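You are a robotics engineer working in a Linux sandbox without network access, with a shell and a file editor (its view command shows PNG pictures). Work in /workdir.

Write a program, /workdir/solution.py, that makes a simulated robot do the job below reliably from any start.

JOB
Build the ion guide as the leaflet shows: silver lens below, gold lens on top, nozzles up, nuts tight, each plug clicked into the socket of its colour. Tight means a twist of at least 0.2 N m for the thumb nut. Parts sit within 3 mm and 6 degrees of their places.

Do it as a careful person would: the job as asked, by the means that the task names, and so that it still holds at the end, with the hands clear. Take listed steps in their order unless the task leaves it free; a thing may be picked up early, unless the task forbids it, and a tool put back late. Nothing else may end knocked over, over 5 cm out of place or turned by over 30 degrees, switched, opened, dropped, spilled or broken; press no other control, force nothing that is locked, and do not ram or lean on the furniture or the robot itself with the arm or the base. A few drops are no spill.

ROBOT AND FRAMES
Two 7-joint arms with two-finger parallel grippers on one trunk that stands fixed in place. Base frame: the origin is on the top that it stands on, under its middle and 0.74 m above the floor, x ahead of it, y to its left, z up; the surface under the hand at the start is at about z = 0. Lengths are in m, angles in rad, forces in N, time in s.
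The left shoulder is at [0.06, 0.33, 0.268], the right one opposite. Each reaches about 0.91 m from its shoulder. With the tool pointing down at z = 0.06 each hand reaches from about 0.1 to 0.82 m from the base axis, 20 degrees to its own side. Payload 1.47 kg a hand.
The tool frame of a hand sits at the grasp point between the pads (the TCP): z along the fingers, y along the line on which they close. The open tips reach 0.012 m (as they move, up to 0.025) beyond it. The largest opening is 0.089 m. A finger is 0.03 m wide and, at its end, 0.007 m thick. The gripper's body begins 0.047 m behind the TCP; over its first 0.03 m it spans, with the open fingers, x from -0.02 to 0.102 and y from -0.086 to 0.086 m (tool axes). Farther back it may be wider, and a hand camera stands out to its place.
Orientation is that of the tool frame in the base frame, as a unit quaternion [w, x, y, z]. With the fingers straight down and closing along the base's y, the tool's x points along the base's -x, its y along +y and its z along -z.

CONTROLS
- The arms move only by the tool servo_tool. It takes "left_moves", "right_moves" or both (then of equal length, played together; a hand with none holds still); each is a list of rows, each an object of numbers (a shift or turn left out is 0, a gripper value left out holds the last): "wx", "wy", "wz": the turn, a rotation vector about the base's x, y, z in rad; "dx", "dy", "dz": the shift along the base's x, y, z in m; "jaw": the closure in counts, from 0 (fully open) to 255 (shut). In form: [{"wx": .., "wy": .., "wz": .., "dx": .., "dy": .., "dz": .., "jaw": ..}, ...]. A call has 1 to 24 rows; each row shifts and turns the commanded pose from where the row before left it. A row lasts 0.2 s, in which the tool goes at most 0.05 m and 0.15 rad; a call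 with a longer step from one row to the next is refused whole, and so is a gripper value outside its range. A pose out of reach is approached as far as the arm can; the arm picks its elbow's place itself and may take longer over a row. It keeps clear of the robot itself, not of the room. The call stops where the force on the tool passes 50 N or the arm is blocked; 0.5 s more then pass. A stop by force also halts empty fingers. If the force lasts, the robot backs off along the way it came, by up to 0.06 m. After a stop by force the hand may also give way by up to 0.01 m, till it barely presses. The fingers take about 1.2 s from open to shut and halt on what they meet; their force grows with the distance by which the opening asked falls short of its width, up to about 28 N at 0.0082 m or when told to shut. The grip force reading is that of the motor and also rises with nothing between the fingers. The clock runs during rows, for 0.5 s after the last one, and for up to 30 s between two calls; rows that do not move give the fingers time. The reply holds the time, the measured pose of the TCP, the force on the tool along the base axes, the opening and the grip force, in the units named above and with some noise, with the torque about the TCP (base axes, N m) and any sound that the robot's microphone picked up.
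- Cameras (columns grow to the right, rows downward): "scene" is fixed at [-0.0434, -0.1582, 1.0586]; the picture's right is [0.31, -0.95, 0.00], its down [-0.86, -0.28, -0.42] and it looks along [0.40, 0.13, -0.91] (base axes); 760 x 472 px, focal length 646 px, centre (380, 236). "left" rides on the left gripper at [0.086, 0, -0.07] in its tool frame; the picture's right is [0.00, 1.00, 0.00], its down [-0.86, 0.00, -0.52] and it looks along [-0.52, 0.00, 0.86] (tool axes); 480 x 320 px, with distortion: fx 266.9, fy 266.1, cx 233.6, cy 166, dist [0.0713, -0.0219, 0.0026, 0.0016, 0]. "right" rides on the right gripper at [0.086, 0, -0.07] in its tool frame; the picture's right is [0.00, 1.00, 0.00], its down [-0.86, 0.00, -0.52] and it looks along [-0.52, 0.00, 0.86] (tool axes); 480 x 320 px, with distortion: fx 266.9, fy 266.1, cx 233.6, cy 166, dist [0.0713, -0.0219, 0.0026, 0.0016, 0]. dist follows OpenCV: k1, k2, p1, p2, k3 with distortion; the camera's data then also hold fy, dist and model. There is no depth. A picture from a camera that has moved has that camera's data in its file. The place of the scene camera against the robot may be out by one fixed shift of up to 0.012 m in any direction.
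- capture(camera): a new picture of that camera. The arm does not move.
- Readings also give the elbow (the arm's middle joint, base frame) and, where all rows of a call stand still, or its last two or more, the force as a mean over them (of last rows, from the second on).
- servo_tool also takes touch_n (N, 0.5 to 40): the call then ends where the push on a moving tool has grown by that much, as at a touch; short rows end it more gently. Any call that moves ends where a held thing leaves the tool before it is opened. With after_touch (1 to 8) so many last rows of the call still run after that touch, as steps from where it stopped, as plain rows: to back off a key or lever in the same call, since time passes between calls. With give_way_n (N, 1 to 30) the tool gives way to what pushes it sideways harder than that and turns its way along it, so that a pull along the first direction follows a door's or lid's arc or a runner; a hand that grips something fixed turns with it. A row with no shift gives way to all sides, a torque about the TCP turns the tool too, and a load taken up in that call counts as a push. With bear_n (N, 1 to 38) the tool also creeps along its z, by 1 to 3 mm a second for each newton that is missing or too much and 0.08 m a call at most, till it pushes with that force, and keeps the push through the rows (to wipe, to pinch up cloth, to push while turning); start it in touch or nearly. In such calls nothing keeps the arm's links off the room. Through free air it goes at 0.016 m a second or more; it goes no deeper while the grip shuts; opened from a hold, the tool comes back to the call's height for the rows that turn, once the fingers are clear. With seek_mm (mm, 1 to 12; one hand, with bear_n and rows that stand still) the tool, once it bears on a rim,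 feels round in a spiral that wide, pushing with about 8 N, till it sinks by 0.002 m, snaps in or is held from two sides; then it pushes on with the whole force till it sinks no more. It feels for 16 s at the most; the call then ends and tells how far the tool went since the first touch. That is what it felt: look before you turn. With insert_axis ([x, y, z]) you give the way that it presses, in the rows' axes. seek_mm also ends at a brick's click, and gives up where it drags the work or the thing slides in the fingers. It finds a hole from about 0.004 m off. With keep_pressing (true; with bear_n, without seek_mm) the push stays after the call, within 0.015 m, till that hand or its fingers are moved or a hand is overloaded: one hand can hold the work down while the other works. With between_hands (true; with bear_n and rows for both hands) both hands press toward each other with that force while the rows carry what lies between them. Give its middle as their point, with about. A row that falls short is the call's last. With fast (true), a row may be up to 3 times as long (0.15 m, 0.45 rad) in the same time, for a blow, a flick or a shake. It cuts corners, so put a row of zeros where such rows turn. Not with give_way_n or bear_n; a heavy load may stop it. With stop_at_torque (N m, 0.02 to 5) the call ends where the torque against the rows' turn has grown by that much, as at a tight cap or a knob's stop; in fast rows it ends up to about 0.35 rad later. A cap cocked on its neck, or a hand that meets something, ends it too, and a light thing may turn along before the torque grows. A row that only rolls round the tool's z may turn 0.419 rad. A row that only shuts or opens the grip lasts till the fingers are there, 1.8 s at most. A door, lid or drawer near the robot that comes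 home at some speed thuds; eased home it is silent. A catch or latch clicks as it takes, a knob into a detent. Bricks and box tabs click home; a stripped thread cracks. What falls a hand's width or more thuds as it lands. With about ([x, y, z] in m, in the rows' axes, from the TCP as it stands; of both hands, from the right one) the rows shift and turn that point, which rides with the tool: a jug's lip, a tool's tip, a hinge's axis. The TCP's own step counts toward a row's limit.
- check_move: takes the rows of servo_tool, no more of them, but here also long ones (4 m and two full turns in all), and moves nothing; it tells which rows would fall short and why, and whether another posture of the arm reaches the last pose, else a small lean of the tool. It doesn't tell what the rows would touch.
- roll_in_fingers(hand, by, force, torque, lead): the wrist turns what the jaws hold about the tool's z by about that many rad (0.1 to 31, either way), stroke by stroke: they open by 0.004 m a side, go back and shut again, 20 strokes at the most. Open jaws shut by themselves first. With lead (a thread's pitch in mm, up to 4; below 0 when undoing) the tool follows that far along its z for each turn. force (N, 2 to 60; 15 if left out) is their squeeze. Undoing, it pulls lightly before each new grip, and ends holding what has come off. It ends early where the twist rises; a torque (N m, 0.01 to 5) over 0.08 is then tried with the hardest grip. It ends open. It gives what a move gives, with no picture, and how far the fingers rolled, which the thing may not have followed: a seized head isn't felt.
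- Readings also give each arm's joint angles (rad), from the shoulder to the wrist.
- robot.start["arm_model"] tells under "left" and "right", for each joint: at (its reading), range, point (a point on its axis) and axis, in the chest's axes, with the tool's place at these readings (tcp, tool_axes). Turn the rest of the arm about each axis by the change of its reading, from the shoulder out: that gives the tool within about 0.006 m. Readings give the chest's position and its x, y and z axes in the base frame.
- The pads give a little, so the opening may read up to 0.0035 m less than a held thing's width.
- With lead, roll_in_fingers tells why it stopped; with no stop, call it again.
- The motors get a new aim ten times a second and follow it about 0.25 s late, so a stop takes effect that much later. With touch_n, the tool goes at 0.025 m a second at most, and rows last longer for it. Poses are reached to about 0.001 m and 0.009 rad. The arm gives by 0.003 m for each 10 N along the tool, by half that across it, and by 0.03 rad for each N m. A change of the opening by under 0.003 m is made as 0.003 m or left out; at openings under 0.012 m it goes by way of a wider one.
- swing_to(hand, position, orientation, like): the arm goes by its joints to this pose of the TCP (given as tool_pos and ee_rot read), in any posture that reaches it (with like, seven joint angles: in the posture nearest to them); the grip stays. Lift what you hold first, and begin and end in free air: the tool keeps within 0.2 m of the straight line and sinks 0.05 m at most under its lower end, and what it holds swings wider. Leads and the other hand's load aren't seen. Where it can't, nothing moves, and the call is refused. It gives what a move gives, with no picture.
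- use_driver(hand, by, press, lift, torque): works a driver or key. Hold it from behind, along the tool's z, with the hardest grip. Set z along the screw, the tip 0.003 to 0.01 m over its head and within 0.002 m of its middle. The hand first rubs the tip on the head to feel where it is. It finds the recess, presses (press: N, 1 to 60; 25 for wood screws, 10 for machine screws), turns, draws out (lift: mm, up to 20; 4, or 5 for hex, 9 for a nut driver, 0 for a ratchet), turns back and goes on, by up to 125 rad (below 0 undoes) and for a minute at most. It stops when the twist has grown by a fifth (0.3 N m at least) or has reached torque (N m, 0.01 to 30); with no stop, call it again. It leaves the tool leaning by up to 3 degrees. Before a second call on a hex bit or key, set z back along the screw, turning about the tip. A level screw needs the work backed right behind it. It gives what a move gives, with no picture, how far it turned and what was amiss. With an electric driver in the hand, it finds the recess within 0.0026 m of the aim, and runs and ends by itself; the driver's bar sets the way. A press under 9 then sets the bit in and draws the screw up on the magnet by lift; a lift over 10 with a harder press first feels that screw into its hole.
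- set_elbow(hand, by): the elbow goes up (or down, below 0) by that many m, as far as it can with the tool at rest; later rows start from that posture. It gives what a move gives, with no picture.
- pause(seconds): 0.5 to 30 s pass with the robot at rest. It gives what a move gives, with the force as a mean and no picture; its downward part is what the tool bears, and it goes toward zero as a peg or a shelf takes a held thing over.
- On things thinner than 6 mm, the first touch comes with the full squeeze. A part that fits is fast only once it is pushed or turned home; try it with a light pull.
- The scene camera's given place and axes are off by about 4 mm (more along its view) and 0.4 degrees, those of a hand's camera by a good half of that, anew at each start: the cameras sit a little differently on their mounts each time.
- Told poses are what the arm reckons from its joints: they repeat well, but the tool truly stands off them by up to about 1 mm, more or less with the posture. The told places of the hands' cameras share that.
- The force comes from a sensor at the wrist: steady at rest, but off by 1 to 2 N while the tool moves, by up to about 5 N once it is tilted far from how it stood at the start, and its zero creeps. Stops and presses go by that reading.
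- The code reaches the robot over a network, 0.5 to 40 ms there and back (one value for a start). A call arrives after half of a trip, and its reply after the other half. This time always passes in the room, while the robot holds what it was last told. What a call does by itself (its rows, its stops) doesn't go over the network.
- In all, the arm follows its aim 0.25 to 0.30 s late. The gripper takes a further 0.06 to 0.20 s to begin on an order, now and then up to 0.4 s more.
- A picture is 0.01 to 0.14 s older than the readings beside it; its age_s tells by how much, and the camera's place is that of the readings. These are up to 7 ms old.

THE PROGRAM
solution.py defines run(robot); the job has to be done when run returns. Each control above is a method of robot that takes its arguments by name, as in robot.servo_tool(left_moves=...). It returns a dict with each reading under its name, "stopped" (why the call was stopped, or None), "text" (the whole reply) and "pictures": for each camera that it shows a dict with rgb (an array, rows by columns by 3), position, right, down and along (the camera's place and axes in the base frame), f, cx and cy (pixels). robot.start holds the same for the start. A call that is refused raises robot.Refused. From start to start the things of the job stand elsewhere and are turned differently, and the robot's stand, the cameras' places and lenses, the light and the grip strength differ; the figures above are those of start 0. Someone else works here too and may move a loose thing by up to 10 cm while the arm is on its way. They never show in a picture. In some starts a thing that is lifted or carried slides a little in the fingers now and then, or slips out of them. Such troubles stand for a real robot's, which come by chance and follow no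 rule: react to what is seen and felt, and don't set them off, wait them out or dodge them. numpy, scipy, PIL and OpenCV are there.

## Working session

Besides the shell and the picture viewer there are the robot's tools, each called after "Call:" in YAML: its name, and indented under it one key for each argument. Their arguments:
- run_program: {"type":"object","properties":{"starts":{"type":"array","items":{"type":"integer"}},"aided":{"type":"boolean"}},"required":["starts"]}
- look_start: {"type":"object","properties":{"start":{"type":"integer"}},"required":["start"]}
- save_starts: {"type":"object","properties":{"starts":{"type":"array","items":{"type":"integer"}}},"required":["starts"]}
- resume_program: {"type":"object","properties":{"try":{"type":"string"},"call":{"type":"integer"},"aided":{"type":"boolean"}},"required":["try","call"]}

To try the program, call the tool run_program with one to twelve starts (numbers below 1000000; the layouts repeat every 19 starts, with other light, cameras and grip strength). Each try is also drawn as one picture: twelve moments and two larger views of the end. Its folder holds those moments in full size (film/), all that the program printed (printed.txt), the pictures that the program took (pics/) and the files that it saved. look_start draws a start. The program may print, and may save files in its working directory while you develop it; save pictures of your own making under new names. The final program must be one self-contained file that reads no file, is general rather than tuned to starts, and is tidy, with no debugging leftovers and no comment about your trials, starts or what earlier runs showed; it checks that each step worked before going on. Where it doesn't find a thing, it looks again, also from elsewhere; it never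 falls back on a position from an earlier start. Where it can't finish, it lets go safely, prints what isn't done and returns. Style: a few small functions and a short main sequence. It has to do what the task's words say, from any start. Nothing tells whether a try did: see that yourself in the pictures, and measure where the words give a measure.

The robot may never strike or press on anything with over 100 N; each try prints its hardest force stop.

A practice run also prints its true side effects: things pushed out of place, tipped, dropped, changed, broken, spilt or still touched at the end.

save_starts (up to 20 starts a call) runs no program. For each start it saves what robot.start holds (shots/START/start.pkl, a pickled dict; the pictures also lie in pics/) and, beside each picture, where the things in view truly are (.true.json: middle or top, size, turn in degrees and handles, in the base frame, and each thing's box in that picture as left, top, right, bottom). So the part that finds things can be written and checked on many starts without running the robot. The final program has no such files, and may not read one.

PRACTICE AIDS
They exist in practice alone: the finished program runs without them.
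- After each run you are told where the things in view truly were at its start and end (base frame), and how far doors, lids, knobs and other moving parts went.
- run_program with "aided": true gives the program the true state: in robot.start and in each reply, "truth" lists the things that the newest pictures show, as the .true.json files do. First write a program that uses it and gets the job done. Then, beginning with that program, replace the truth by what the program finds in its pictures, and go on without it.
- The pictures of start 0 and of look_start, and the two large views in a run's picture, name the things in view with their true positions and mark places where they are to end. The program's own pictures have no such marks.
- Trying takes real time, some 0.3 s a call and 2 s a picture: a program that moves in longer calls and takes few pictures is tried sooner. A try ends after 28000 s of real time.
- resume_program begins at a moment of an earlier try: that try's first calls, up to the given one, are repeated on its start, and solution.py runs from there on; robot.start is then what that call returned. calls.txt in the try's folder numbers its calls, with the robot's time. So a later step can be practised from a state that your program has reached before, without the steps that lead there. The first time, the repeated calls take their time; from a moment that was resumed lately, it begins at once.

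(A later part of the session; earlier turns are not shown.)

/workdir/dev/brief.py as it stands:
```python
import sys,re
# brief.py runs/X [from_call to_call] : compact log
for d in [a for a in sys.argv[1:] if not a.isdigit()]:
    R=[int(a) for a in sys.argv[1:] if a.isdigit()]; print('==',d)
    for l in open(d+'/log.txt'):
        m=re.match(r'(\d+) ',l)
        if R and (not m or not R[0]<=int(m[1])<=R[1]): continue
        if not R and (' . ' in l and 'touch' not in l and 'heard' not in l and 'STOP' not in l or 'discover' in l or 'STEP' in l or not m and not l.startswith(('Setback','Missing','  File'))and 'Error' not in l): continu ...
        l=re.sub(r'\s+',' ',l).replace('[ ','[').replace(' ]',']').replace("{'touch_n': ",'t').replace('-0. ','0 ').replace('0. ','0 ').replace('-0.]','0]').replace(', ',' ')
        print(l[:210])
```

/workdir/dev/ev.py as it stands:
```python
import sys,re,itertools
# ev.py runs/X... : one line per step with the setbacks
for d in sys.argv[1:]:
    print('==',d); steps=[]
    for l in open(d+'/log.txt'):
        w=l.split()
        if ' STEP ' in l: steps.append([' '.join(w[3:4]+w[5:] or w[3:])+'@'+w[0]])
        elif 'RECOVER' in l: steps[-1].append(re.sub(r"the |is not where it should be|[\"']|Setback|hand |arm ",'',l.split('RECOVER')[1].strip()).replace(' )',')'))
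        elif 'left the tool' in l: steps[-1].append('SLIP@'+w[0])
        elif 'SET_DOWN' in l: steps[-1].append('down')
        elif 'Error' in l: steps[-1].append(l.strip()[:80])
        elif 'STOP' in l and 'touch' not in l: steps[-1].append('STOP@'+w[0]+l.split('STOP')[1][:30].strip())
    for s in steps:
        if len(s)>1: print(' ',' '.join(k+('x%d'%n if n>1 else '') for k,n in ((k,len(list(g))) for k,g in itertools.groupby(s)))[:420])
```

Call:
run_program:
  starts: [114,117,118,120,121,122,123,125,127,128,131,132]
  aided: true

```text
start 114: the program ran to its end; ended at 1486 s after 816 calls; force stops 0; side effects: none; picture: runs/029_start114/film.png
truly, at the start (base frame, m): guide flange middle [0.32, 0.009, 0.089], turned 99.0 degrees; entrance lens middle [0.345, 0.221, 0.021], turned -97.0 degrees; exit lens middle [0.424, 0.211, 0.021], turned -97.0 degrees; rod yoke middle [0.178, 0.043, 0.005], turned -91.0 degrees; rod yoke middle [0.182, -0.19, 0.005], turned -122.0 degrees; lens spacer middle [0.14, 0.394, 0.006], turned 72.0 degrees; lens spacer middle [0.242, 0.39, 0.006], turned 128.0 degrees; lens spacer middle [0.042, 0.202, 0.006], turned -164.0 degrees; lens spacer middle [0.135, 0.21, 0.006], turned 52.0 degrees; pole rod middle [0.38, -0.113, 0.057], turned -84.0 degrees; pole rod middle [0.385, -0.159, 0.057], turned -84.0 degrees; pole rod middle [0.39, -0.204, 0.057], turned -84.0 degrees; pole rod middle [0.395, -0.25, 0.057], turned -84.0 degrees; thumb nut middle [0.375, -0.337, 0.01], turned -83.0 degrees; thumb nut middle [0.334, -0.458, 0.01], turned -26.0 degrees; red shorting plug middle [0.316, -0.391, 0.007], turned 26.0 degrees
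truly, at the end (base frame, m): guide flange middle [0.319, 0.009, 0.089], turned 99.0 degrees; entrance lens middle [0.319, 0.008, 0.024], turned -82.0 degrees; exit lens middle [0.32, 0.008, 0.161], turned -82.0 degrees; rod yoke middle [0.32, 0.009, 0.039], turned -81.0 degrees; rod yoke middle [0.319, 0.009, 0.139], turned 98.0 degrees; lens spacer middle [0.326, -0.035, 0.028], turned 139.0 degrees; pole rod middle [0.332, 0.0, 0.089], turned -97.0 degrees; pole rod middle [0.311, -0.003, 0.089], turned 173.0 degrees; pole rod middle [0.328, 0.021, 0.089], turned -96.0 degrees; pole rod middle [0.307, 0.018, 0.089], turned -52.0 degrees; thumb nut middle [0.326, -0.036, 0.169], turned -177.0 degrees; thumb nut middle [0.313, 0.053, 0.17], turned -153.0 degrees; red shorting plug middle [0.371, -0.01, 0.036], turned -51.0 degrees; blue shorting plug middle [0.363, 0.042, 0.036], turned -51.0 degrees; plug stand middle [0.295, -0.315, 0.007], turned -90.0 degrees

start 117: the program ran to its end; ended at 1478 s after 801 calls; force stops 1, the hardest at 50 N; side effects: none; picture: runs/029_start117/film.png
truly, at the start (base frame, m): guide flange middle [0.306, 0.029, 0.089], turned -87.0 degrees; entrance lens middle [0.328, 0.204, 0.021], turned -87.0 degrees; exit lens middle [0.408, 0.208, 0.021], turned -87.0 degrees; rod yoke middle [0.529, 0.273, 0.005], turned 12.0 degrees; rod yoke middle [0.094, -0.066, 0.005], turned -84.0 degrees; lens spacer middle [0.079, 0.221, 0.006], turned -81.0 degrees; lens spacer middle [0.237, 0.354, 0.006], turned 67.0 degrees; lens spacer middle [0.21, 0.151, 0.006], turned 170.0 degrees; lens spacer middle [0.204, 0.249, 0.006], turned -14.0 degrees; pole rod middle [0.407, -0.174, 0.057], turned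 -104.0 degrees; pole rod middle [0.396, -0.219, 0.057], turned -104.0 degrees; pole rod middle [0.384, -0.264, 0.057], turned -104.0 degrees; pole rod middle [0.373, -0.308, 0.057], turned -104.0 degrees; thumb nut middle [0.335, -0.092, 0.01], turned -124.0 degrees; thumb nut middle [0.304, -0.408, 0.01], turned -66.0 degrees; red shorting plug middle [0.204, -0.051, 0.007], turned 119.0 degrees
truly, at the end (base frame, m): guide flange middle [0.305, 0.029, 0.089], turned -86.0 degrees; entrance lens middle [0.305, 0.029, 0.024], turned 94.0 degrees; exit lens middle [0.304, 0.029, 0.161], turned -86.0 degrees; rod yoke middle [0.305, 0.029, 0.039], turned -86.0 degrees; rod yoke middle [0.305, 0.028, 0.139], turned -86.0 degrees; lens spacer middle [0.308, -0.016, 0.15], turned 108.0 degrees; lens spacer middle [0.308, -0.017, 0.028], turned -146.0 degrees; pole rod middle [0.294, 0.038, 0.089], turned -41.0 degrees; pole rod middle [0.315, 0.04, 0.089], turned -27.0 degrees; pole rod middle [0.295, 0.017, 0.089], turned 64.0 degrees; pole rod middle [0.316, 0.018, 0.089], turned -56.0 degrees; thumb nut middle [0.302, 0.074, 0.169], turned -162.0 degrees; thumb nut middle [0.308, -0.016, 0.17], turned 26.0 degrees; red shorting plug middle [0.255, 0.051, 0.036], turned 108.0 degrees; blue shorting plug middle [0.259, -0.001, 0.036], turned -146.0 degrees; plug stand middle [0.295, -0.315, 0.007], turned -90.0 degrees

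start 118: the program ran to its end; ended at 1398 s after 758 calls; force stops 0; side effects: none; picture: runs/029_start118/film.png
truly, at the start (base frame, m): guide flange middle [0.318, -0.112, 0.089], turned -107.0 degrees; entrance lens middle [0.345, 0.128, 0.021], turned -104.0 degrees; exit lens middle [0.422, 0.108, 0.021], turned -104.0 degrees; rod yoke middle [0.115, -0.087, 0.005], turned -174.0 degrees; rod yoke middle [0.037, -0.447, 0.005], turned -25.0 degrees; lens spacer middle [0.21, 0.151, 0.006], turned -45.0 degrees; lens spacer middle [0.263, 0.144, 0.006], turned 72.0 degrees; lens spacer middle [0.116, 0.027, 0.006], turned 131.0 degrees; lens spacer middle [0.258, 0.3, 0.006], turned 165.0 degrees; pole rod middle [0.403, -0.306, 0.057], turned -102.0 degrees; pole rod middle [0.393, -0.351, 0.057], turned -102.0 degrees; pole rod middle [0.384, -0.396, 0.057], turned -102.0 degrees; pole rod middle [0.374, -0.441, 0.057], turned -102.0 degrees; thumb nut middle [0.003, -0.255, 0.01], turned -98.0 degrees; red shorting plug middle [0.244, -0.315, 0.007], turned -25.0 degrees; blue shorting plug middle [0.506, -0.405, 0.007], turned 161.0 degrees
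truly, at the end (base frame, m): guide flange middle [0.318, -0.112, 0.089], turned -107.0 degrees; entrance lens middle [0.318, -0.112, 0.024], turned -107.0 degrees; exit lens middle [0.318, -0.112, 0.161], turned -107.0 degrees; rod yoke middle [0.318, -0.112, 0.039], turned -107.0 degrees; rod yoke middle [0.318, -0.112, 0.139], turned 73.0 degrees; lens spacer middle [0.305, -0.155, 0.15], turned 76.0 degrees; lens spacer middle [0.305, -0.155, 0.028], turned -146.0 degrees; lens spacer middle [0.332, -0.069, 0.149], turned -25.0 degrees; pole rod middle [0.311, -0.099, 0.089], turned -32.0 degrees; pole rod middle [0.331, -0.106, 0.089], turned -32.0 degrees; pole rod middle [0.304, -0.12, 0.089], turned 73.0 degrees; pole rod middle [0.325, -0.126, 0.089], turned -32.0 degrees; thumb nut middle [0.332, -0.069, 0.169], turned 116.0 degrees; thumb nut middle [0.305, -0.155, 0.17], turned 87.0 degrees; red shorting plug middle [0.28, -0.073, 0.036], turned 116.0 degrees; blue shorting plug middle [0.265, -0.123, 0.036], turned 104.0 degrees

start 120: the program ran to its end; ended at 785 s after 513 calls; force stops 0; side effects: none; picture: runs/029_start120/film.png
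truly, at the start (base frame, m): guide flange middle [0.258, 0.083, 0.089], turned 146.0 degrees; entrance lens middle [0.345, 0.282, 0.021], turned -89.0 degrees; exit lens middle [0.425, 0.283, 0.021], turned -89.0 degrees; rod yoke middle [0.073, 0.121, 0.005], turned -74.0 degrees; rod yoke middle [0.132, -0.136, 0.005], turned 113.0 degrees; lens spacer middle [-0.003, 0.205, 0.006], turned 68.0 degrees; lens spacer middle [0.302, 0.507, 0.006], turned 54.0 degrees; lens spacer middle [0.225, 0.457, 0.006], turned -52.0 degrees; pole rod middle [0.383, -0.068, 0.057], turned -77.0 degrees; pole rod middle [0.393, -0.113, 0.057], turned -77.0 degrees; pole rod middle [0.404, -0.158, 0.057], turned -77.0 degrees; pole rod middle [0.414, -0.203, 0.057], turned -77.0 degrees; thumb nut middle [0.479, -0.167, 0.01], turned -119.0 degrees; thumb nut middle [0.366, -0.359, 0.01], turned -94.0 degrees; red shorting plug middle [0.173, -0.293, 0.007], turned -14.0 degrees; blue shorting plug middle [0.464, -0.309, 0.007], turned 137.0 degrees
truly, at the end (base frame, m): guide flange middle [0.258, 0.083, 0.089], turned 146.0 degrees; entrance lens middle [0.258, 0.082, 0.024], turned 146.0 degrees; exit lens middle [0.425, 0.283, 0.021], turned -89.0 degrees; rod yoke middle [0.123, 0.15, 0.005], turned -61.0 degrees; rod yoke middle [0.115, -0.144, 0.005], turned 119.0 degrees; lens spacer middle [-0.003, 0.205, 0.006], turned 68.0 degrees; lens spacer middle [0.302, 0.507, 0.006], turned 54.0 degrees; lens spacer middle [0.225, 0.457, 0.006], turned -52.0 degrees; lens spacer middle [0.131, 0.245, 0.006], turned 162.0 degrees; pole rod middle [0.383, -0.068, 0.057], turned -77.0 degrees; pole rod middle [0.393, -0.113, 0.057], turned -77.0 degrees; pole rod middle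 [0.404, -0.158, 0.057], turned -77.0 degrees; pole rod middle [0.414, -0.203, 0.057], turned -77.0 degrees; thumb nut middle [0.479, -0.167, 0.01], turned -119.0 degrees; thumb nut middle [0.366, -0.359, 0.01], turned -94.0 degrees; red shorting plug middle [0.306, 0.108, 0.036], turned -3.0 degrees
Not finished: no silver lens can be reached. Not mounted: gold lens, yoke, yoke, silver lens, nut, nut, spacer, spacer, spacer, spacer, rod, rod, rod, rod. The nuts are not both tight.

start 121: the program ran to its end; ended at 1496 s after 758 calls; force stops 0; side effects: none; picture: runs/029_start121/film.png
truly, at the start (base frame, m): guide flange middle [0.274, 0.094, 0.089], turned 94.0 degrees; entrance lens middle [0.331, 0.292, 0.021], turned -87.0 degrees; exit lens middle [0.411, 0.296, 0.021], turned -87.0 degrees; rod yoke middle [0.276, 0.515, 0.005], turned -59.0 degrees; rod yoke middle [0.271, -0.039, 0.005], turned 158.0 degrees; lens spacer middle [0.375, 0.404, 0.006], turned 92.0 degrees; lens spacer middle [0.169, 0.228, 0.006], turned 119.0 degrees; lens spacer middle [0.206, 0.328, 0.006], turned 15.0 degrees; lens spacer middle [0.162, 0.388, 0.006], turned -64.0 degrees; pole rod middle [0.396, -0.059, 0.057], turned -97.0 degrees; pole rod middle [0.39, -0.105, 0.057], turned -97.0 degrees; pole rod middle [0.385, -0.151, 0.057], turned -97.0 degrees; pole rod middle [0.379, -0.196, 0.057], turned -97.0 degrees; thumb nut middle [0.4, -0.28, 0.01], turned 40.0 degrees; thumb nut middle [0.288, -0.363, 0.01], turned -151.0 degrees; red shorting plug middle [0.09, 0.098, 0.007], turned -109.0 degrees
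truly, at the end (base frame, m): guide flange middle [0.274, 0.093, 0.089], turned 93.0 degrees; entrance lens middle [0.274, 0.093, 0.024], turned -87.0 degrees; exit lens middle [0.275, 0.093, 0.161], turned -87.0 degrees; rod yoke middle [0.274, 0.093, 0.039], turned 93.0 degrees; rod yoke middle [0.274, 0.093, 0.139], turned 93.0 degrees; lens spacer middle [0.277, 0.048, 0.028], turned -15.0 degrees; pole rod middle [0.263, 0.103, 0.089], turned 153.0 degrees; pole rod middle [0.265, 0.082, 0.089], turned 63.0 degrees; pole rod middle [0.285, 0.083, 0.089], turned -57.0 degrees; thumb nut middle [0.272, 0.138, 0.17], turned -129.0 degrees; thumb nut middle [0.277, 0.048, 0.169], turned 63.0 degrees; red shorting plug middle [0.324, 0.07, 0.036], turned 17.0 degrees; blue shorting plug middle [0.321, 0.122, 0.036], turned -41.0 degrees; lens rest middle [0.371, 0.294, 0.008], turned -87.0 degrees

start 122: the program ran to its end; ended at 1425 s after 782 calls; force stops 0; side effects: none; picture: runs/029_start122/film.png
truly, at the start (base frame, m): guide flange middle [0.338, 0.071, 0.089], turned -14.0 degrees; entrance lens middle [0.325, 0.272, 0.021], turned -109.0 degrees; exit lens middle [0.401, 0.247, 0.021], turned -109.0 degrees; rod yoke middle [0.095, 0.142, 0.005], turned -177.0 degrees; rod yoke middle [0.099, -0.036, 0.005], turned 82.0 degrees; lens spacer middle [0.177, 0.318, 0.006], turned -96.0 degrees; lens spacer middle [0.209, 0.109, 0.006], turned -100.0 degrees; lens spacer middle [0.28, 0.452, 0.006], turned 132.0 degrees; lens spacer middle [0.226, 0.373, 0.006], turned -83.0 degrees; pole rod middle [0.362, -0.08, 0.057], turned -75.0 degrees; pole rod middle [0.375, -0.125, 0.057], turned -75.0 degrees; pole rod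 middle [0.387, -0.169, 0.057], turned -75.0 degrees; pole rod middle [0.399, -0.213, 0.057], turned -75.0 degrees; thumb nut middle [0.262, -0.089, 0.01], turned 179.0 degrees; thumb nut middle [0.208, -0.382, 0.01], turned -110.0 degrees; red shorting plug middle [0.184, -0.019, 0.007], turned 119.0 degrees
truly, at the end (base frame, m): guide flange middle [0.338, 0.072, 0.089], turned -15.0 degrees; entrance lens middle [0.337, 0.072, 0.024], turned 165.0 degrees; exit lens middle [0.338, 0.071, 0.161], turned 165.0 degrees; rod yoke middle [0.338, 0.072, 0.139], turned 165.0 degrees; rod yoke middle [0.338, 0.072, 0.039], turned -15.0 degrees; pole rod middle [0.325, 0.065, 0.089], turned 45.0 degrees; pole rod middle [0.331, 0.085, 0.089], turned 59.0 degrees; pole rod middle [0.346, 0.059, 0.089], turned 149.0 degrees; pole rod middle [0.351, 0.08, 0.089], turned -90.0 degrees; thumb nut middle [0.381, 0.06, 0.17], turned -126.0 degrees; thumb nut middle [0.294, 0.084, 0.169], turned -6.0 degrees; red shorting plug middle [0.3, 0.032, 0.036], turned -134.0 degrees; blue shorting plug middle [0.35, 0.019, 0.036], turned -30.0 degrees; lens rest middle [0.363, 0.26, 0.008], turned -109.0 degrees

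start 123: the program ran to its end; ended at 1481 s after 757 calls; force stops 0; side effects: none; picture: runs/029_start123/film.png
truly, at the start (base frame, m): guide flange middle [0.289, 0.014, 0.089], turned -86.0 degrees; entrance lens middle [0.33, 0.185, 0.021], turned -90.0 degrees; exit lens middle [0.41, 0.185, 0.021], turned -90.0 degrees; rod yoke middle [0.427, -0.049, 0.005], turned 73.0 degrees; lens spacer middle [0.111, 0.098, 0.006], turned -80.0 degrees; lens spacer middle [0.163, 0.185, 0.006], turned 97.0 degrees; lens spacer middle [0.484, 0.314, 0.006], turned 150.0 degrees; lens spacer middle [0.234, 0.189, 0.006], turned -95.0 degrees; pole rod middle [0.365, -0.197, 0.057], turned -89.0 degrees; pole rod middle [0.366, -0.243, 0.057], turned -89.0 degrees; pole rod middle [0.366, -0.289, 0.057], turned -89.0 degrees; pole rod middle [0.367, -0.335, 0.057], turned -89.0 degrees; thumb nut middle [0.429, -0.169, 0.01], turned 161.0 degrees; thumb nut middle [0.145, -0.119, 0.01], turned 163.0 degrees; red shorting plug middle [0.56, -0.269, 0.007], turned 112.0 degrees; blue shorting plug middle [0.172, 0.048, 0.007], turned 154.0 degrees
truly, at the end (base frame, m): guide flange middle [0.289, 0.015, 0.089], turned -86.0 degrees; entrance lens middle [0.289, 0.015, 0.024], turned 95.0 degrees; exit lens middle [0.289, 0.015, 0.161], turned -86.0 degrees; rod yoke middle [0.289, 0.014, 0.039], turned 94.0 degrees; rod yoke middle [0.289, 0.015, 0.139], turned -86.0 degrees; lens spacer middle [0.292, -0.03, 0.15], turned -138.0 degrees; lens spacer middle [0.292, -0.03, 0.028], turned -107.0 degrees; pole rod middle [0.3, 0.005, 0.089], turned -101.0 degrees; pole rod middle [0.279, 0.003, 0.089], turned 169.0 degrees; pole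 rod middle [0.298, 0.026, 0.089], turned -101.0 degrees; pole rod middle [0.278, 0.024, 0.089], turned -20.0 degrees; thumb nut middle [0.292, -0.03, 0.17], turned 166.0 degrees; thumb nut middle [0.286, 0.06, 0.169], turned -35.0 degrees; red shorting plug middle [0.239, 0.038, 0.036], turned 155.0 degrees; blue shorting plug middle [0.243, -0.014, 0.036], turned -132.0 degrees; plug stand middle [0.295, -0.315, 0.007], turned -90.0 degrees

start 125: the program ran to its end; ended at 1333 s after 717 calls; force stops 0; side effects: none; picture: runs/029_start125/film.png
truly, at the start (base frame, m): guide flange middle [0.243, 0.049, 0.089], turned -6.0 degrees; entrance lens middle [0.334, 0.252, 0.021], turned -111.0 degrees; exit lens middle [0.409, 0.224, 0.021], turned -111.0 degrees; rod yoke middle [0.095, 0.194, 0.005], turned -82.0 degrees; rod yoke middle [0.103, -0.156, 0.005], turned -98.0 degrees; lens spacer middle [0.351, 0.363, 0.006], turned 77.0 degrees; lens spacer middle [0.239, 0.287, 0.006], turned -51.0 degrees; lens spacer middle [0.464, 0.432, 0.006], turned 108.0 degrees; lens spacer middle [0.221, 0.378, 0.006], turned -174.0 degrees; pole rod middle [0.403, -0.025, 0.057], turned -98.0 degrees; pole rod middle [0.397, -0.071, 0.057], turned -98.0 degrees; pole rod middle [0.39, -0.116, 0.057], turned -98.0 degrees; pole rod middle [0.383, -0.162, 0.057], turned -98.0 degrees; thumb nut middle [0.095, -0.001, 0.01], turned 168.0 degrees; thumb nut middle [0.271, -0.373, 0.01], turned 20.0 degrees; red shorting plug middle [0.51, -0.19, 0.007], turned -153.0 degrees
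truly, at the end (base frame, m): guide flange middle [0.243, 0.051, 0.089], turned -7.0 degrees; entrance lens middle [0.243, 0.051, 0.024], turned 173.0 degrees; exit lens middle [0.243, 0.05, 0.161], turned 172.0 degrees; rod yoke middle [0.243, 0.051, 0.039], turned 172.0 degrees; rod yoke middle [0.243, 0.051, 0.139], turned 173.0 degrees; lens spacer middle [0.287, 0.045, 0.15], turned -58.0 degrees; pole rod middle [0.231, 0.042, 0.089], turned 37.0 degrees; pole rod middle [0.234, 0.063, 0.089], turned 37.0 degrees; pole rod middle [0.252, 0.039, 0.089], turned 127.0 degrees; pole rod middle [0.255, 0.06, 0.089], turned -113.0 degrees; thumb nut middle [0.287, 0.045, 0.17], turned 96.0 degrees; thumb nut middle [0.198, 0.057, 0.169], turned 110.0 degrees; red shorting plug middle [0.211, 0.007, 0.036], turned -112.0 degrees; blue shorting plug middle [0.262, 0.0, 0.036], turned -67.0 degrees

start 127: the program ran to its end; ended at 1396 s after 726 calls; force stops 0; side effects: none; picture: runs/029_start127/film.png
truly, at the start (base frame, m): guide flange middle [0.218, 0.094, 0.089], turned 165.0 degrees; entrance lens middle [0.331, 0.317, 0.021], turned -101.0 degrees; exit lens middle [0.409, 0.302, 0.021], turned -101.0 degrees; rod yoke middle [0.232, 0.507, 0.005], turned -119.0 degrees; rod yoke middle [0.128, -0.078, 0.005], turned 18.0 degrees; lens spacer middle [0.109, 0.246, 0.006], turned 60.0 degrees; lens spacer middle [0.392, 0.529, 0.006], turned -33.0 degrees; lens spacer middle [0.419, 0.119, 0.006], turned 74.0 degrees; lens spacer middle [0.255, 0.377, 0.006], turned -166.0 degrees; pole rod middle [0.398, -0.104, 0.057], turned -99.0 degrees; pole rod middle [0.391, -0.15, 0.057], turned -99.0 degrees; pole rod middle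 [0.385, -0.195, 0.057], turned -99.0 degrees; pole rod middle [0.378, -0.241, 0.057], turned -99.0 degrees; thumb nut middle [0.374, 0.083, 0.01], turned 103.0 degrees; thumb nut middle [0.127, -0.19, 0.01], turned 21.0 degrees; red shorting plug middle [0.281, -0.093, 0.007], turned 159.0 degrees
truly, at the end (base frame, m): guide flange middle [0.219, 0.096, 0.089], turned 164.0 degrees; entrance lens middle [0.218, 0.097, 0.024], turned 164.0 degrees; exit lens middle [0.219, 0.097, 0.161], turned 164.0 degrees; rod yoke middle [0.219, 0.096, 0.039], turned 165.0 degrees; rod yoke middle [0.219, 0.097, 0.139], turned 164.0 degrees; pole rod middle [0.205, 0.089, 0.089], turned 30.0 degrees; pole rod middle [0.211, 0.11, 0.089], turned 30.0 degrees; pole rod middle [0.226, 0.084, 0.089], turned 39.0 degrees; pole rod middle [0.232, 0.104, 0.089], turned 0.0 degrees; thumb nut middle [0.262, 0.084, 0.169], turned -23.0 degrees; thumb nut middle [0.175, 0.108, 0.169], turned -100.0 degrees; red shorting plug middle [0.257, 0.136, 0.036], turned 27.0 degrees; blue shorting plug middle [0.206, 0.15, 0.036], turned 15.0 degrees; lens rest middle [0.37, 0.309, 0.008], turned -101.0 degrees

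start 128: the program ran to its end; ended at 1437 s after 770 calls; force stops 0; side effects: none; picture: runs/029_start128/film.png
truly, at the start (base frame, m): guide flange middle [0.341, 0.133, 0.089], turned 12.0 degrees; entrance lens middle [0.27, 0.355, 0.021], turned -100.0 degrees; exit lens middle [0.349, 0.341, 0.021], turned -100.0 degrees; rod yoke middle [0.1, 0.556, 0.005], turned 109.0 degrees; rod yoke middle [0.171, 0.075, 0.005], turned -85.0 degrees; lens spacer middle [-0.001, 0.257, 0.006], turned 7.0 degrees; pole rod middle [0.322, 0.008, 0.057], turned -80.0 degrees; pole rod middle [0.331, -0.037, 0.057], turned -80.0 degrees; pole rod middle [0.339, -0.082, 0.057], turned -80.0 degrees; pole rod middle [0.347, -0.127, 0.057], turned -80.0 degrees; thumb nut middle [0.385, -0.192, 0.01], turned -102.0 degrees; thumb nut middle [0.411, -0.111, 0.01], turned 160.0 degrees; red shorting plug middle [0.11, 0.014, 0.007], turned 88.0 degrees; blue shorting plug middle [0.252, 0.025, 0.007], turned -32.0 degrees; ion guide leaflet middle [0.536, 0.142, 0.133], turned -89.0 degrees; lens rest middle [0.309, 0.348, 0.008], turned -100.0 degrees
truly, at the end (base frame, m): guide flange middle [0.34, 0.134, 0.089], turned 10.0 degrees; entrance lens middle [0.34, 0.134, 0.024], turned 10.0 degrees; exit lens middle [0.34, 0.133, 0.161], turned -170.0 degrees; rod yoke middle [0.34, 0.133, 0.039], turned 10.0 degrees; rod yoke middle [0.34, 0.134, 0.139], turned 10.0 degrees; lens spacer middle [0.296, 0.126, 0.15], turned 167.0 degrees; pole rod middle [0.331, 0.122, 0.089], turned -95.0 degrees; pole rod middle [0.328, 0.142, 0.089], turned 159.0 degrees; pole rod middle [0.353, 0.125, 0.089], turned -111.0 degrees; pole rod middle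 [0.349, 0.146, 0.089], turned -66.0 degrees; thumb nut middle [0.296, 0.126, 0.169], turned -164.0 degrees; thumb nut middle [0.384, 0.141, 0.17], turned 152.0 degrees; red shorting plug middle [0.323, 0.082, 0.036], turned 174.0 degrees; blue shorting plug middle [0.374, 0.091, 0.036], turned -94.0 degrees; lens rest middle [0.309, 0.348, 0.008], turned -100.0 degrees

start 131: the program ran to its end; ended at 1383 s after 752 calls; force stops 0; side effects: none; picture: runs/029_start131/film.png
truly, at the start (base frame, m): guide flange middle [0.402, -0.115, 0.089], turned 170.0 degrees; entrance lens middle [0.347, 0.088, 0.021], turned -104.0 degrees; exit lens middle [0.425, 0.069, 0.021], turned -104.0 degrees; rod yoke middle [0.361, 0.293, 0.005], turned 22.0 degrees; rod yoke middle [0.08, -0.179, 0.005], turned 114.0 degrees; lens spacer middle [0.172, 0.356, 0.006], turned -159.0 degrees; lens spacer middle [0.073, 0.223, 0.006], turned -139.0 degrees; lens spacer middle [0.243, 0.201, 0.006], turned 145.0 degrees; lens spacer middle [0.211, 0.111, 0.006], turned -159.0 degrees; pole rod middle [0.403, -0.234, 0.057], turned -93.0 degrees; pole rod middle [0.4, -0.28, 0.057], turned -93.0 degrees; pole rod middle [0.398, -0.326, 0.057], turned -93.0 degrees; pole rod middle [0.395, -0.372, 0.057], turned -93.0 degrees; thumb nut middle [0.279, -0.313, 0.01], turned -60.0 degrees; thumb nut middle [0.205, -0.172, 0.01], turned -107.0 degrees; red shorting plug middle [0.466, -0.337, 0.007], turned -139.0 degrees
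truly, at the end (base frame, m): guide flange middle [0.402, -0.115, 0.089], turned 170.0 degrees; entrance lens middle [0.402, -0.115, 0.024], turned 171.0 degrees; exit lens middle [0.402, -0.115, 0.161], turned 170.0 degrees; rod yoke middle [0.402, -0.115, 0.039], turned 170.0 degrees; rod yoke middle [0.402, -0.115, 0.139], turned -10.0 degrees; pole rod middle [0.414, -0.106, 0.089], turned -100.0 degrees; pole rod middle [0.411, -0.127, 0.089], turned -115.0 degrees; pole rod middle [0.394, -0.103, 0.089], turned -10.0 degrees; pole rod middle [0.39, -0.124, 0.089], turned -85.0 degrees; thumb nut middle [0.446, -0.123, 0.169], turned 65.0 degrees; thumb nut middle [0.358, -0.107, 0.17], turned 131.0 degrees; red shorting plug middle [0.436, -0.072, 0.036], turned -72.0 degrees; blue shorting plug middle [0.385, -0.063, 0.036], turned 125.0 degrees; plug stand middle [0.295, -0.415, 0.007], turned -90.0 degrees; rod stand middle [0.398, -0.303, 0.012], turned -92.0 degrees

start 132: the program ran to its end; ended at 411 s after 283 calls; force stops 0; side effects: none; picture: runs/029_start132/film.png
truly, at the start (base frame, m): guide flange middle [0.359, -0.126, 0.089], turned -18.0 degrees; entrance lens middle [0.288, 0.102, 0.021], turned -90.0 degrees; exit lens middle [0.368, 0.101, 0.021], turned -90.0 degrees; rod yoke middle [0.128, -0.033, 0.005], turned -31.0 degrees; rod yoke middle [0.197, -0.463, 0.005], turned -88.0 degrees; lens spacer middle [0.27, 0.359, 0.006], turned -87.0 degrees; lens spacer middle [0.237, 0.233, 0.006], turned -80.0 degrees; lens spacer middle [0.354, 0.208, 0.006], turned 113.0 degrees; lens spacer middle [0.228, -0.114, 0.006], turned -67.0 degrees; pole rod middle [0.408, -0.299, 0.057], turned -99.0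 degrees; pole rod middle [0.401, -0.344, 0.057], turned -99.0 degrees; pole rod middle [0.394, -0.39, 0.057], turned -99.0 degrees; pole rod middle [0.388, -0.435, 0.057], turned -99.0 degrees; thumb nut middle [0.117, -0.437, 0.01], turned -61.0 degrees; thumb nut middle [0.316, -0.493, 0.01], turned 1.0 degrees; red shorting plug middle [0.198, -0.368, 0.007], turned 149.0 degrees
truly, at the end (base frame, m): guide flange middle [0.359, -0.126, 0.089], turned -18.0 degrees; entrance lens middle [0.288, 0.102, 0.021], turned -90.0 degrees; exit lens middle [0.368, 0.101, 0.021], turned -90.0 degrees; rod yoke middle [0.128, -0.033, 0.005], turned -31.0 degrees; rod yoke middle [0.197, -0.463, 0.005], turned -88.0 degrees; lens spacer middle [0.27, 0.359, 0.006], turned -87.0 degrees; lens spacer middle [0.237, 0.233, 0.006], turned -80.0 degrees; lens spacer middle [0.354, 0.208, 0.006], turned 113.0 degrees; lens spacer middle [0.228, -0.114, 0.006], turned -67.0 degrees; pole rod middle [0.408, -0.299, 0.057], turned -99.0 degrees; pole rod middle [0.401, -0.344, 0.057], turned -99.0 degrees; pole rod middle [0.394, -0.39, 0.057], turned -99.0 degrees; pole rod middle [0.388, -0.435, 0.057], turned -99.0 degrees; thumb nut middle [0.117, -0.437, 0.01], turned -61.0 degrees; thumb nut middle [0.316, -0.493, 0.01], turned 1.0 degrees; red shorting plug middle [0.132, -0.351, 0.007], turned -50.0 degrees
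Not finished: no red plug can be reached. Not mounted: gold lens, yoke, yoke, silver lens, nut, nut, spacer, spacer, spacer, spacer, red plug, blue plug, rod, rod, rod, rod. The nuts are not both tight.
```

```bash
cd /workdir; python dev/ev.py runs/029_*; python dev/brief.py runs/029_start120 | cut -c1-170 | tail -90
```

```text
== runs/029_start114
  0 red plug@105 down
  1 blue plug@149 down
  5 yoke@287 SLIP@298 Missing(yoke)
  12 spacer@562 SLIP@574 Missing(spacer)
== runs/029_start117
  0 red plug@105 Blocked(right did not get through)
  4 spacer@249 Blocked(right cant get down there)
  10 yoke@434 Blocked(left found no way) down SLIP@465 Missing(yoke)
  11 spacer@547 Blocked(right found no way)
  14 nut@643 STOP@647the force on the tool passed Blocked(left did not get through)
== runs/029_start118
  0 red plug@105 down
  1 blue plug@149 down
  10 yoke@443 down Missing(yoke)
== runs/029_start120
  0 red plug@105 down
  2 silver lens@176 Blocked(left found no way) SLIP@191 Missing(silver lens) SLIP@251 Missing(silver lens)x2 Blocked(right cant get down there) Missing(silver lens) Blocked(right cant get down there) Missing(silver lens) Blocked(no silver lens can be reached)
== runs/029_start121
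  0 red plug@105 Blocked(right found no way) down
  11 spacer@475 Blocked(right found no way) Missing(spacer)
== runs/029_start122
  5 yoke@257 Blocked(right found no way)x2 Blocked(left found no way) down
  10 yoke@434 Blocked(right found no way)x4 down Missing(yoke) down
== runs/029_start123
  0 red plug@105 down
  1 blue plug@153 down
  4 spacer@269 Blocked(right cant get down there)
  10 yoke@453 down
  11 spacer@500 Blocked(right cant get down there) Blocked(right found no way)
  14 nut@604 Blocked(left cant get down there)
== runs/029_start125
  0 red plug@105 down
  5 yoke@270 down
  10 yoke@438 down Blocked(left cant get down there)
== runs/029_start127
  0 red plug@105 down
  1 blue plug@148 down
== runs/029_start128
  0 red plug@105 down
  1 blue plug@151 (blue plug does not click in) down
  11 spacer@488 Blocked(left found no way)
  16@651 Missing(nut)
== runs/029_start131
  0 red plug@105 down Missing(red plug)
  3 spacer@268 Blocked(right found no way)
  10 yoke@485 down
== runs/029_start132
  0 red plug@105 SLIP@117 Missing(red plug)x3 Blocked(no red plug can be reached)
== runs/029_start120
78 83 CAL right [-2.7 0 0.7] [0.002 0.003 0.001] err [0 -0.4 0] tilt 0 yaw 146.0 
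105 114 CAL left [1.3 0.6 -1.1] [0.001 0 0.003] err [0.1 -0.4 -0.1] tilt 0 yaw 146.0 
105 114 PICK red plug right c3.8 w28 tilt -0.68 at [0.172 -0.292 0.03] J[-0.1 -0.6 0 2.4 0.2 2. 0.2] 
112 153 measure red plug q 0.66 moved [-1.4 1.3 0] [0 0 0.048] err [-1.8 1. 0] tilt 90 yaw -14.0 
114 156 . servo r [-15.3 3.8 -19.4] t7} -> [169.6 -292.3 30.4] F [-0.4 1.9 0.4] Tz 0.15 w 0.0276 
116 160 SET_DOWN red plug right c3.8 w22 tilt -0.68 at [0.218 -0.117 0.03] J[1.4 -0.4 0 2.3 -0.4 1.8 -0.7] 
120 186 . servo r [0 0 -52.] t6} -> [218.1 -117.3 29.7] F [-0.2 -1.0 0.4] Tz 0.05 w 0.0139 STOP touch {'stopped in row 2 (right hand)': "the force on the tool changed by 
122 189 PICK red plug right c3.1 w28 tilt 0.97 at [0.227 -0.131 0.028] J[-0.3 -0.7 0.3 2.6 0.9 1.9 -2.3] 
128 199 measure red plug q 0.80 moved [-1.9 0.6 0.] [0 0 0.005] err [-0.1 -0.4 0.] tilt 90 yaw -150.0 
130 202 . servo r [0 0 -25.] t7} -> [224.8 -131.1 27.5] F [0.4 1.6 1.1] Tz 0.14 w 0.0276 
132 205 MOUNT red plug right c1.4 w22 tilt -0.60 at [0.326 0.101 0.053] J[0.7 0.3 0 1.5 0.5 1.6 1.] 
140 214 held red plug q 0.62 moved [0.4 0 0.5] [0 -0.003 0.] err [0.1 0 0.7] tilt 0 yaw -3.0 
140 214 measure flange q 0.87 moved [0 0.1 -0.2] [0 0 0] err [0.1 -0.2 -0.2] tilt 0 yaw 146.0 
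144 218 held red plug q 0.51 moved [0 0 0.2] [0 -0.002 0] err [0.3 0.1 1.2] tilt 0 yaw -3.0 
146 220 . servo r [0 0 -10.] t6} -> [326.2 101.8 56.6] F [-0.7 1.4 0.5] Tz 0.1 w 0.0137 
147 223 . servo r [0 0 -17.] t28} -> [326.5 101.6 54.1] F [-1.0 0.0 1.6] Tz 0.19 w 0.0137 STOP touch {'heard': 'snap' 'stopped in row 9 (right hand)': "the force on the t
149 226 PICK blue plug right c5.0 w28 tilt 0.80 at [0.474 -0.317 0.029] J[-1. 0.5 1. 1.5 0.1 1.9 -2.3] 
155 238 measure blue plug q 0.88 moved [0.1 -0.8 0.] [0 0 0.] err [0 -0.3 0.] tilt 90 yaw 137.0 
157 241 . servo r [0 0 -25.] t7} -> [473.7 -318.1 29.5] F [0.1 1.8 0.6] Tz 0.15 w 0.0276 
159 244 MOUNT blue plug right c2.7 w22 tilt -0.77 at [0.285 0.141 0.048] J[0.9 0.7 0 0.9 0.5 2.1 0.8] 
167 253 held blue plug q 0.78 moved [-0.4 0 0.3] [0 0 0.] 
167 253 measure flange q 0.82 moved [0.5 0.5 0.5] [0 0.001 0.003] err [0.6 0.2 0.5] tilt 0 yaw 146.0 
171 257 held blue plug q 0.84 moved [-0.2 0 0.1] [0 0 0] 
173 260 . servo r [0 0 -10.] t6} -> [286. 141.9 51.1] F [-2.5 -0.1 -0.1] Tz 0.23 w 0.0139 
174 262 . servo r [0 0 -17.] t28} -> [286.2 142. 46.8] F [-1.8 0.2 1.6] Tz 0.2 w 0.0139 STOP touch {'heard': 'snap' 'stopped in row 9 (right hand)': "the force on the too
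176 265 PICK silver lens left c4.8 w64 tilt 0.00 at [0.345 0.283 0.034] J[0.4 -0.7 -0.1 2.5 -0.1 1.3 -1.3] 
177 265 REFUSED swing_to it found no way there; nothing moved 
178 265 REFUSED swing_to it found no way there; nothing moved 
180 267 REFUSED swing_to it found no way there; nothing moved 
180 267 RECOVER Blocked('the left arm found no way') 
180 267 PICK silver lens left c4.8 w64 tilt -0.00 at [0.345 0.283 0.034] J[-0.1 -0.7 0.2 2.5 0.1 1.3 1.6] 
187 278 measure silver lens q 0.77 moved [-0.2 -0.2 0.2] [0 0 -0.005] err [-0.3 0.6 0.3] tilt 0 yaw -89.0 
189 280 . servo l [0 0 -25.] t7} -> [345.1 282.6 34.5] F [-0.1 -0.1 -0.1] Tz -0.01 w 0.064 
191 284 . servo l [0 0 248.1] -> [344.7 282.1 282.4] F [-0.1 -0.3 -0.2] Tz -0.02 w 0.0208 STOP the held thing left the tool {'heard': 'thud' 'stopped in row 6 (left hand)
191 284 RECOVER Missing('the silver lens is not where it should be') 
242 337 LOCATE silver lens 10.2s [0.133 -0.136 0.017] axis [0.03 -0.01 1.] err [-92.1 -418.2 10.5] tilt 180 yaw -94.0 
242 337 PICK silver lens right c5.7 w64 tilt 0.28 at [0.134 -0.138 0.036] J[0.9 -0.8 0.3 2.5 0 1.6 2.3] 
248 368 measure silver lens q 0.42 moved [-0.4 0.1 -0.1] [0 0 0.009] err [-92.5 -418.1 10.5] tilt 180 yaw -94.0 
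250 371 . servo r [0 0 -25.] t7} -> [134.3 -137.9 35.7] F [-0.9 -0.4 -0.2] Tz 0.04 w 0.064 
251 372 . servo r [0 0 0] 255 -> [134.8 -135.9 37.6] F [-0.2 0.0 0.5] Tz 0.03 w 0.0 STOP the held thing left the tool {'stopped in row 1 (right hand)': 'the held thing le
251 372 RECOVER Missing('the silver lens is not where it should be') 
303 427 LOCATE yoke 1.4s [0.114 -0.144 0.005] axis [0 0 1.] err [-0.6 -0.1 0] tilt 0 yaw 119.0 
303 427 LOCATE silver lens 9.3s [0.074 0.121 0.016] axis [-0.01 0 1.] err [-150.9 -161. 10.4] tilt 180 yaw -94.0 
303 427 SHOVE silver lens [0.077 0.022] 
303 427 PICK silver lens left c3.5 w0 tilt -0.00 at [0.031 0.109 0.036] J[2.2 -1. -0.3 2.6 -0.2 1.5 -2.4] 
310 467 measure silver lens q 0.38 moved [-1.5 0.7 0] [0 0 0.006] err [-152.5 -160.3 10.4] tilt 180 yaw -94.0 
312 470 . servo l [0 0 -25.] t7} -> [29.9 109.1 36.5] F [-0.5 0.4 -0.5] Tz -0.01 w 0.0 
313 474 . servo l [76.9 22. 0.] t10} -> [106.4 131. 36.1] F [-0.3 0.3 -0.4] Tz -0.01 w 0.0 
314 475 RECOVER Missing('the silver lens is not where it should be') 
364 527 LOCATE yoke 1.2s [0.123 0.151 0.005] axis [0 0 1.] err [-0.4 0.7 0] tilt 0 yaw -61.0 
364 527 LOCATE silver lens 8.6s [0.225 0.282 0.014] axis [0.04 0 1.] err [0 0.1 8.5] tilt 180 yaw -94.0 
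364 527 PICK silver lens right c5.4 w64 tilt -0.00 at [0.225 0.282 0.027] J[1.3 0.6 0 1. 0 1.5 -0.2] 
367 545 CHECK right hand would fall short: row 1 2 3 4 5 6 7 (row 1: the arm would meet the other arm; short by 0.175 m and 0.0 rad; another posture of the arm reaches th
367 545 RECOVER Blocked("the right arm can't get down there") 
367 545 SHOVE silver lens [-0.006 -0.08] 
367 545 PICK silver lens left c3.5 w0 tilt -0.30 at [0.224 0.359 0.037] J[-0.1 -0.8 0 2.5 -0.1 1.7 -0.2] 
374 584 measure silver lens q 0.46 moved [0.2 -0.1 -0.1] [0 0 0.002] err [0.1 0 8.4] tilt 180 yaw -94.0 
376 587 . servo l [-7.4 0.5 -23.9] t7} -> [223.3 359.3 37.8] F [0.2 -0.2 0.5] Tz -0.03 w 0.0 
377 591 . servo l [-6. -79.8 0.] t10} -> [217.3 280.2 37.1] F [0.0 -0.2 0.2] Tz -0.04 w 0.0 
378 592 RECOVER Missing('the silver lens is not where it should be') 
428 645 LOCATE silver lens 7.5s [0.22 0.216 0.014] axis [0.05 -0.01 1.] err [0.6 0.4 8.3] tilt 180 yaw -95.0 
428 645 PICK silver lens right c4.3 w64 tilt 0.01 at [0.22 0.216 0.027] J[1.3 0.3 0 1.5 0.1 1.4 -0.2] 
431 661 CHECK right hand would fall short: row 1 2 3 4 5 6 7 (row 1: the arm would meet the other arm; short by 0.191 m and 0.0 rad; another posture of the arm reaches th
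431 661 RECOVER Blocked("the right arm can't get down there") 
431 661 PICK silver lens left c5.7 w64 tilt 0.01 at [0.22 0.216 0.027] J[-0.3 -1.2 0.5 2.6 0.4 1.7 1.5] 
438 674 measure silver lens q 0.64 moved [-0.2 0 0] [0 0 0.008] err [0.4 0.4 8.3] tilt 180 yaw -95.0 
440 676 . servo l [-1.2 0.3 -25.] t7} -> [220.5 216.3 27.4] F [0.1 0.1 -0.1] Tz -0.02 w 0.0643 
442 680 MOUNT silver lens left c3.2 w58 tilt -0.00 at [0.259 0.083 0.109] J[0.9 -0.6 0 2.4 0 1.3 0.3] 
450 687 held silver lens q 0.46 moved [-0.1 0.1 0.7] [-0.001 -0.004 0] err [0.1 -0.1 8.] tilt 177 yaw 147.0 
450 687 measure flange q 0.84 moved [-0.2 -0.6 0.] [-0.001 -0.002 -0.005] err [0.2 -0.3 0.] tilt 0 yaw 146.0 
454 690 held silver lens q 0.42 moved [-0.1 0 0.1] [0 -0.002 0] err [0.1 0.3 8.2] tilt 177 yaw 146.0 
456 693 . servo l [0 0 -10.] t6} -> [258.7 82.9 191.1] F [-0.2 0.0 -1.9] Tz -0.04 w 0.0499 
457 697 . servo l [0 0 -83.5] t10} -> [258.6 82.4 107.6] F [0.1 0.6 -2.0] Tz -0.01 w 0.0499 
462 702 measure flange q 0.82 moved [0.4 0.2 0.1] [0.001 0 0.003] err [0.8 -0.3 0.1] tilt 0 yaw 146.0 
462 702 measure silver lens q 0.54 moved [-0.3 0 7.7] [0 0 -0.001] err [0.4 0.8 7.7] tilt 180 yaw 146.0 
462 702 RECOVER Missing('the silver lens is not where it should be') 
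511 753 LOCATE silver lens 14.1s [0.114 -0.144 0.012] axis [0.02 0.01 1.] err [-143.5 -225.8 -12.2] tilt 180 yaw 146.0 
511 753 RECOVER Blocked('no silver lens can be reached') 
513 785 END 
```

```bash
cd /workdir && python dev/brief.py runs/029_start132 | cut -c1-190 | tail -50
```

```text
== runs/029_start132
78 83 CAL right [2.7 1.9 0.1] [-0.002 0.002 -0.001] err [0.6 0.3 0.1] tilt 0 yaw -18.0 
105 114 CAL left [0.1 0.3 2.2] [0.003 -0.002 0] err [0.8 0.4 0.] tilt 0 yaw -18.0 
105 114 PICK red plug right c4.3 w28 tilt 0.80 at [0.215 -0.376 0.029] J[0.7 -1.1 -0.6 2.4 -0.4 1.9 -2.4] 
112 152 measure red plug q 0.56 moved [1.5 0.5 0.] [0 0 -0.083] err [0.4 -0.8 0.] tilt 90 yaw 149.0 
114 155 . servo r [-15.7 8.6 -17.4] t7} -> [215.3 -377.3 29.5] F [0.3 0.3 -0.1] Tz 0.03 w 0.0281 
116 159 MOUNT red plug right c1.1 w22 tilt -0.77 at [0.324 -0.185 0.054] J[-0.1 -0.6 0 2.5 0.8 1.5 1.1] 
117 162 . swing r -> [263.3 -252.3 313.3] F [0.5 0.9 -0.8] Tz 0.06 w 0.0 stopped (right hand): the held thing left the tool {'heard': 'thud thud' 'stopped (right hand)': 'the held thing left
117 162 RECOVER Missing('the red plug is not where it should be') 
167 213 LOCATE red plug 11.1s [0.318 -0.163 0.028] axis [-0.06 0 1.] err [186. 188.5 21.4] tilt 90 yaw -50.0 
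167 213 PICK red plug right c3.0 w28 tilt -0.63 at [0.32 -0.165 0.057] J[0.2 -0.3 0 2.1 0.4 1.7 0.7] 
173 238 measure red plug q 0.14 moved [4.7 -2.3 0] [0 0 -0.001] 
173 238 RECOVER Missing('the red plug is not where it should be') 
224 291 LOCATE red plug 15.3s [0.319 -0.161 0.029] axis [0.03 0.1 0.99] err [187. 189.8 21.6] tilt 90 yaw -50.0 
224 291 PICK red plug right c3.4 w28 tilt -0.70 at [0.32 -0.166 0.057] J[-0.1 -0.7 0.1 2.6 0.8 1.4 1.4] 
230 325 measure red plug q 0.12 moved [0.9 -5.7 0] [0 0 -0.001] 
230 325 RECOVER Missing('the red plug is not where it should be') 
281 379 LOCATE red plug 14.4s [0.319 -0.163 0.028] axis [0.06 -0.09 0.99] err [186.9 187.8 20.5] tilt 90 yaw -50.0 
281 379 RECOVER Blocked('no red plug can be reached') 
283 411 END 
```

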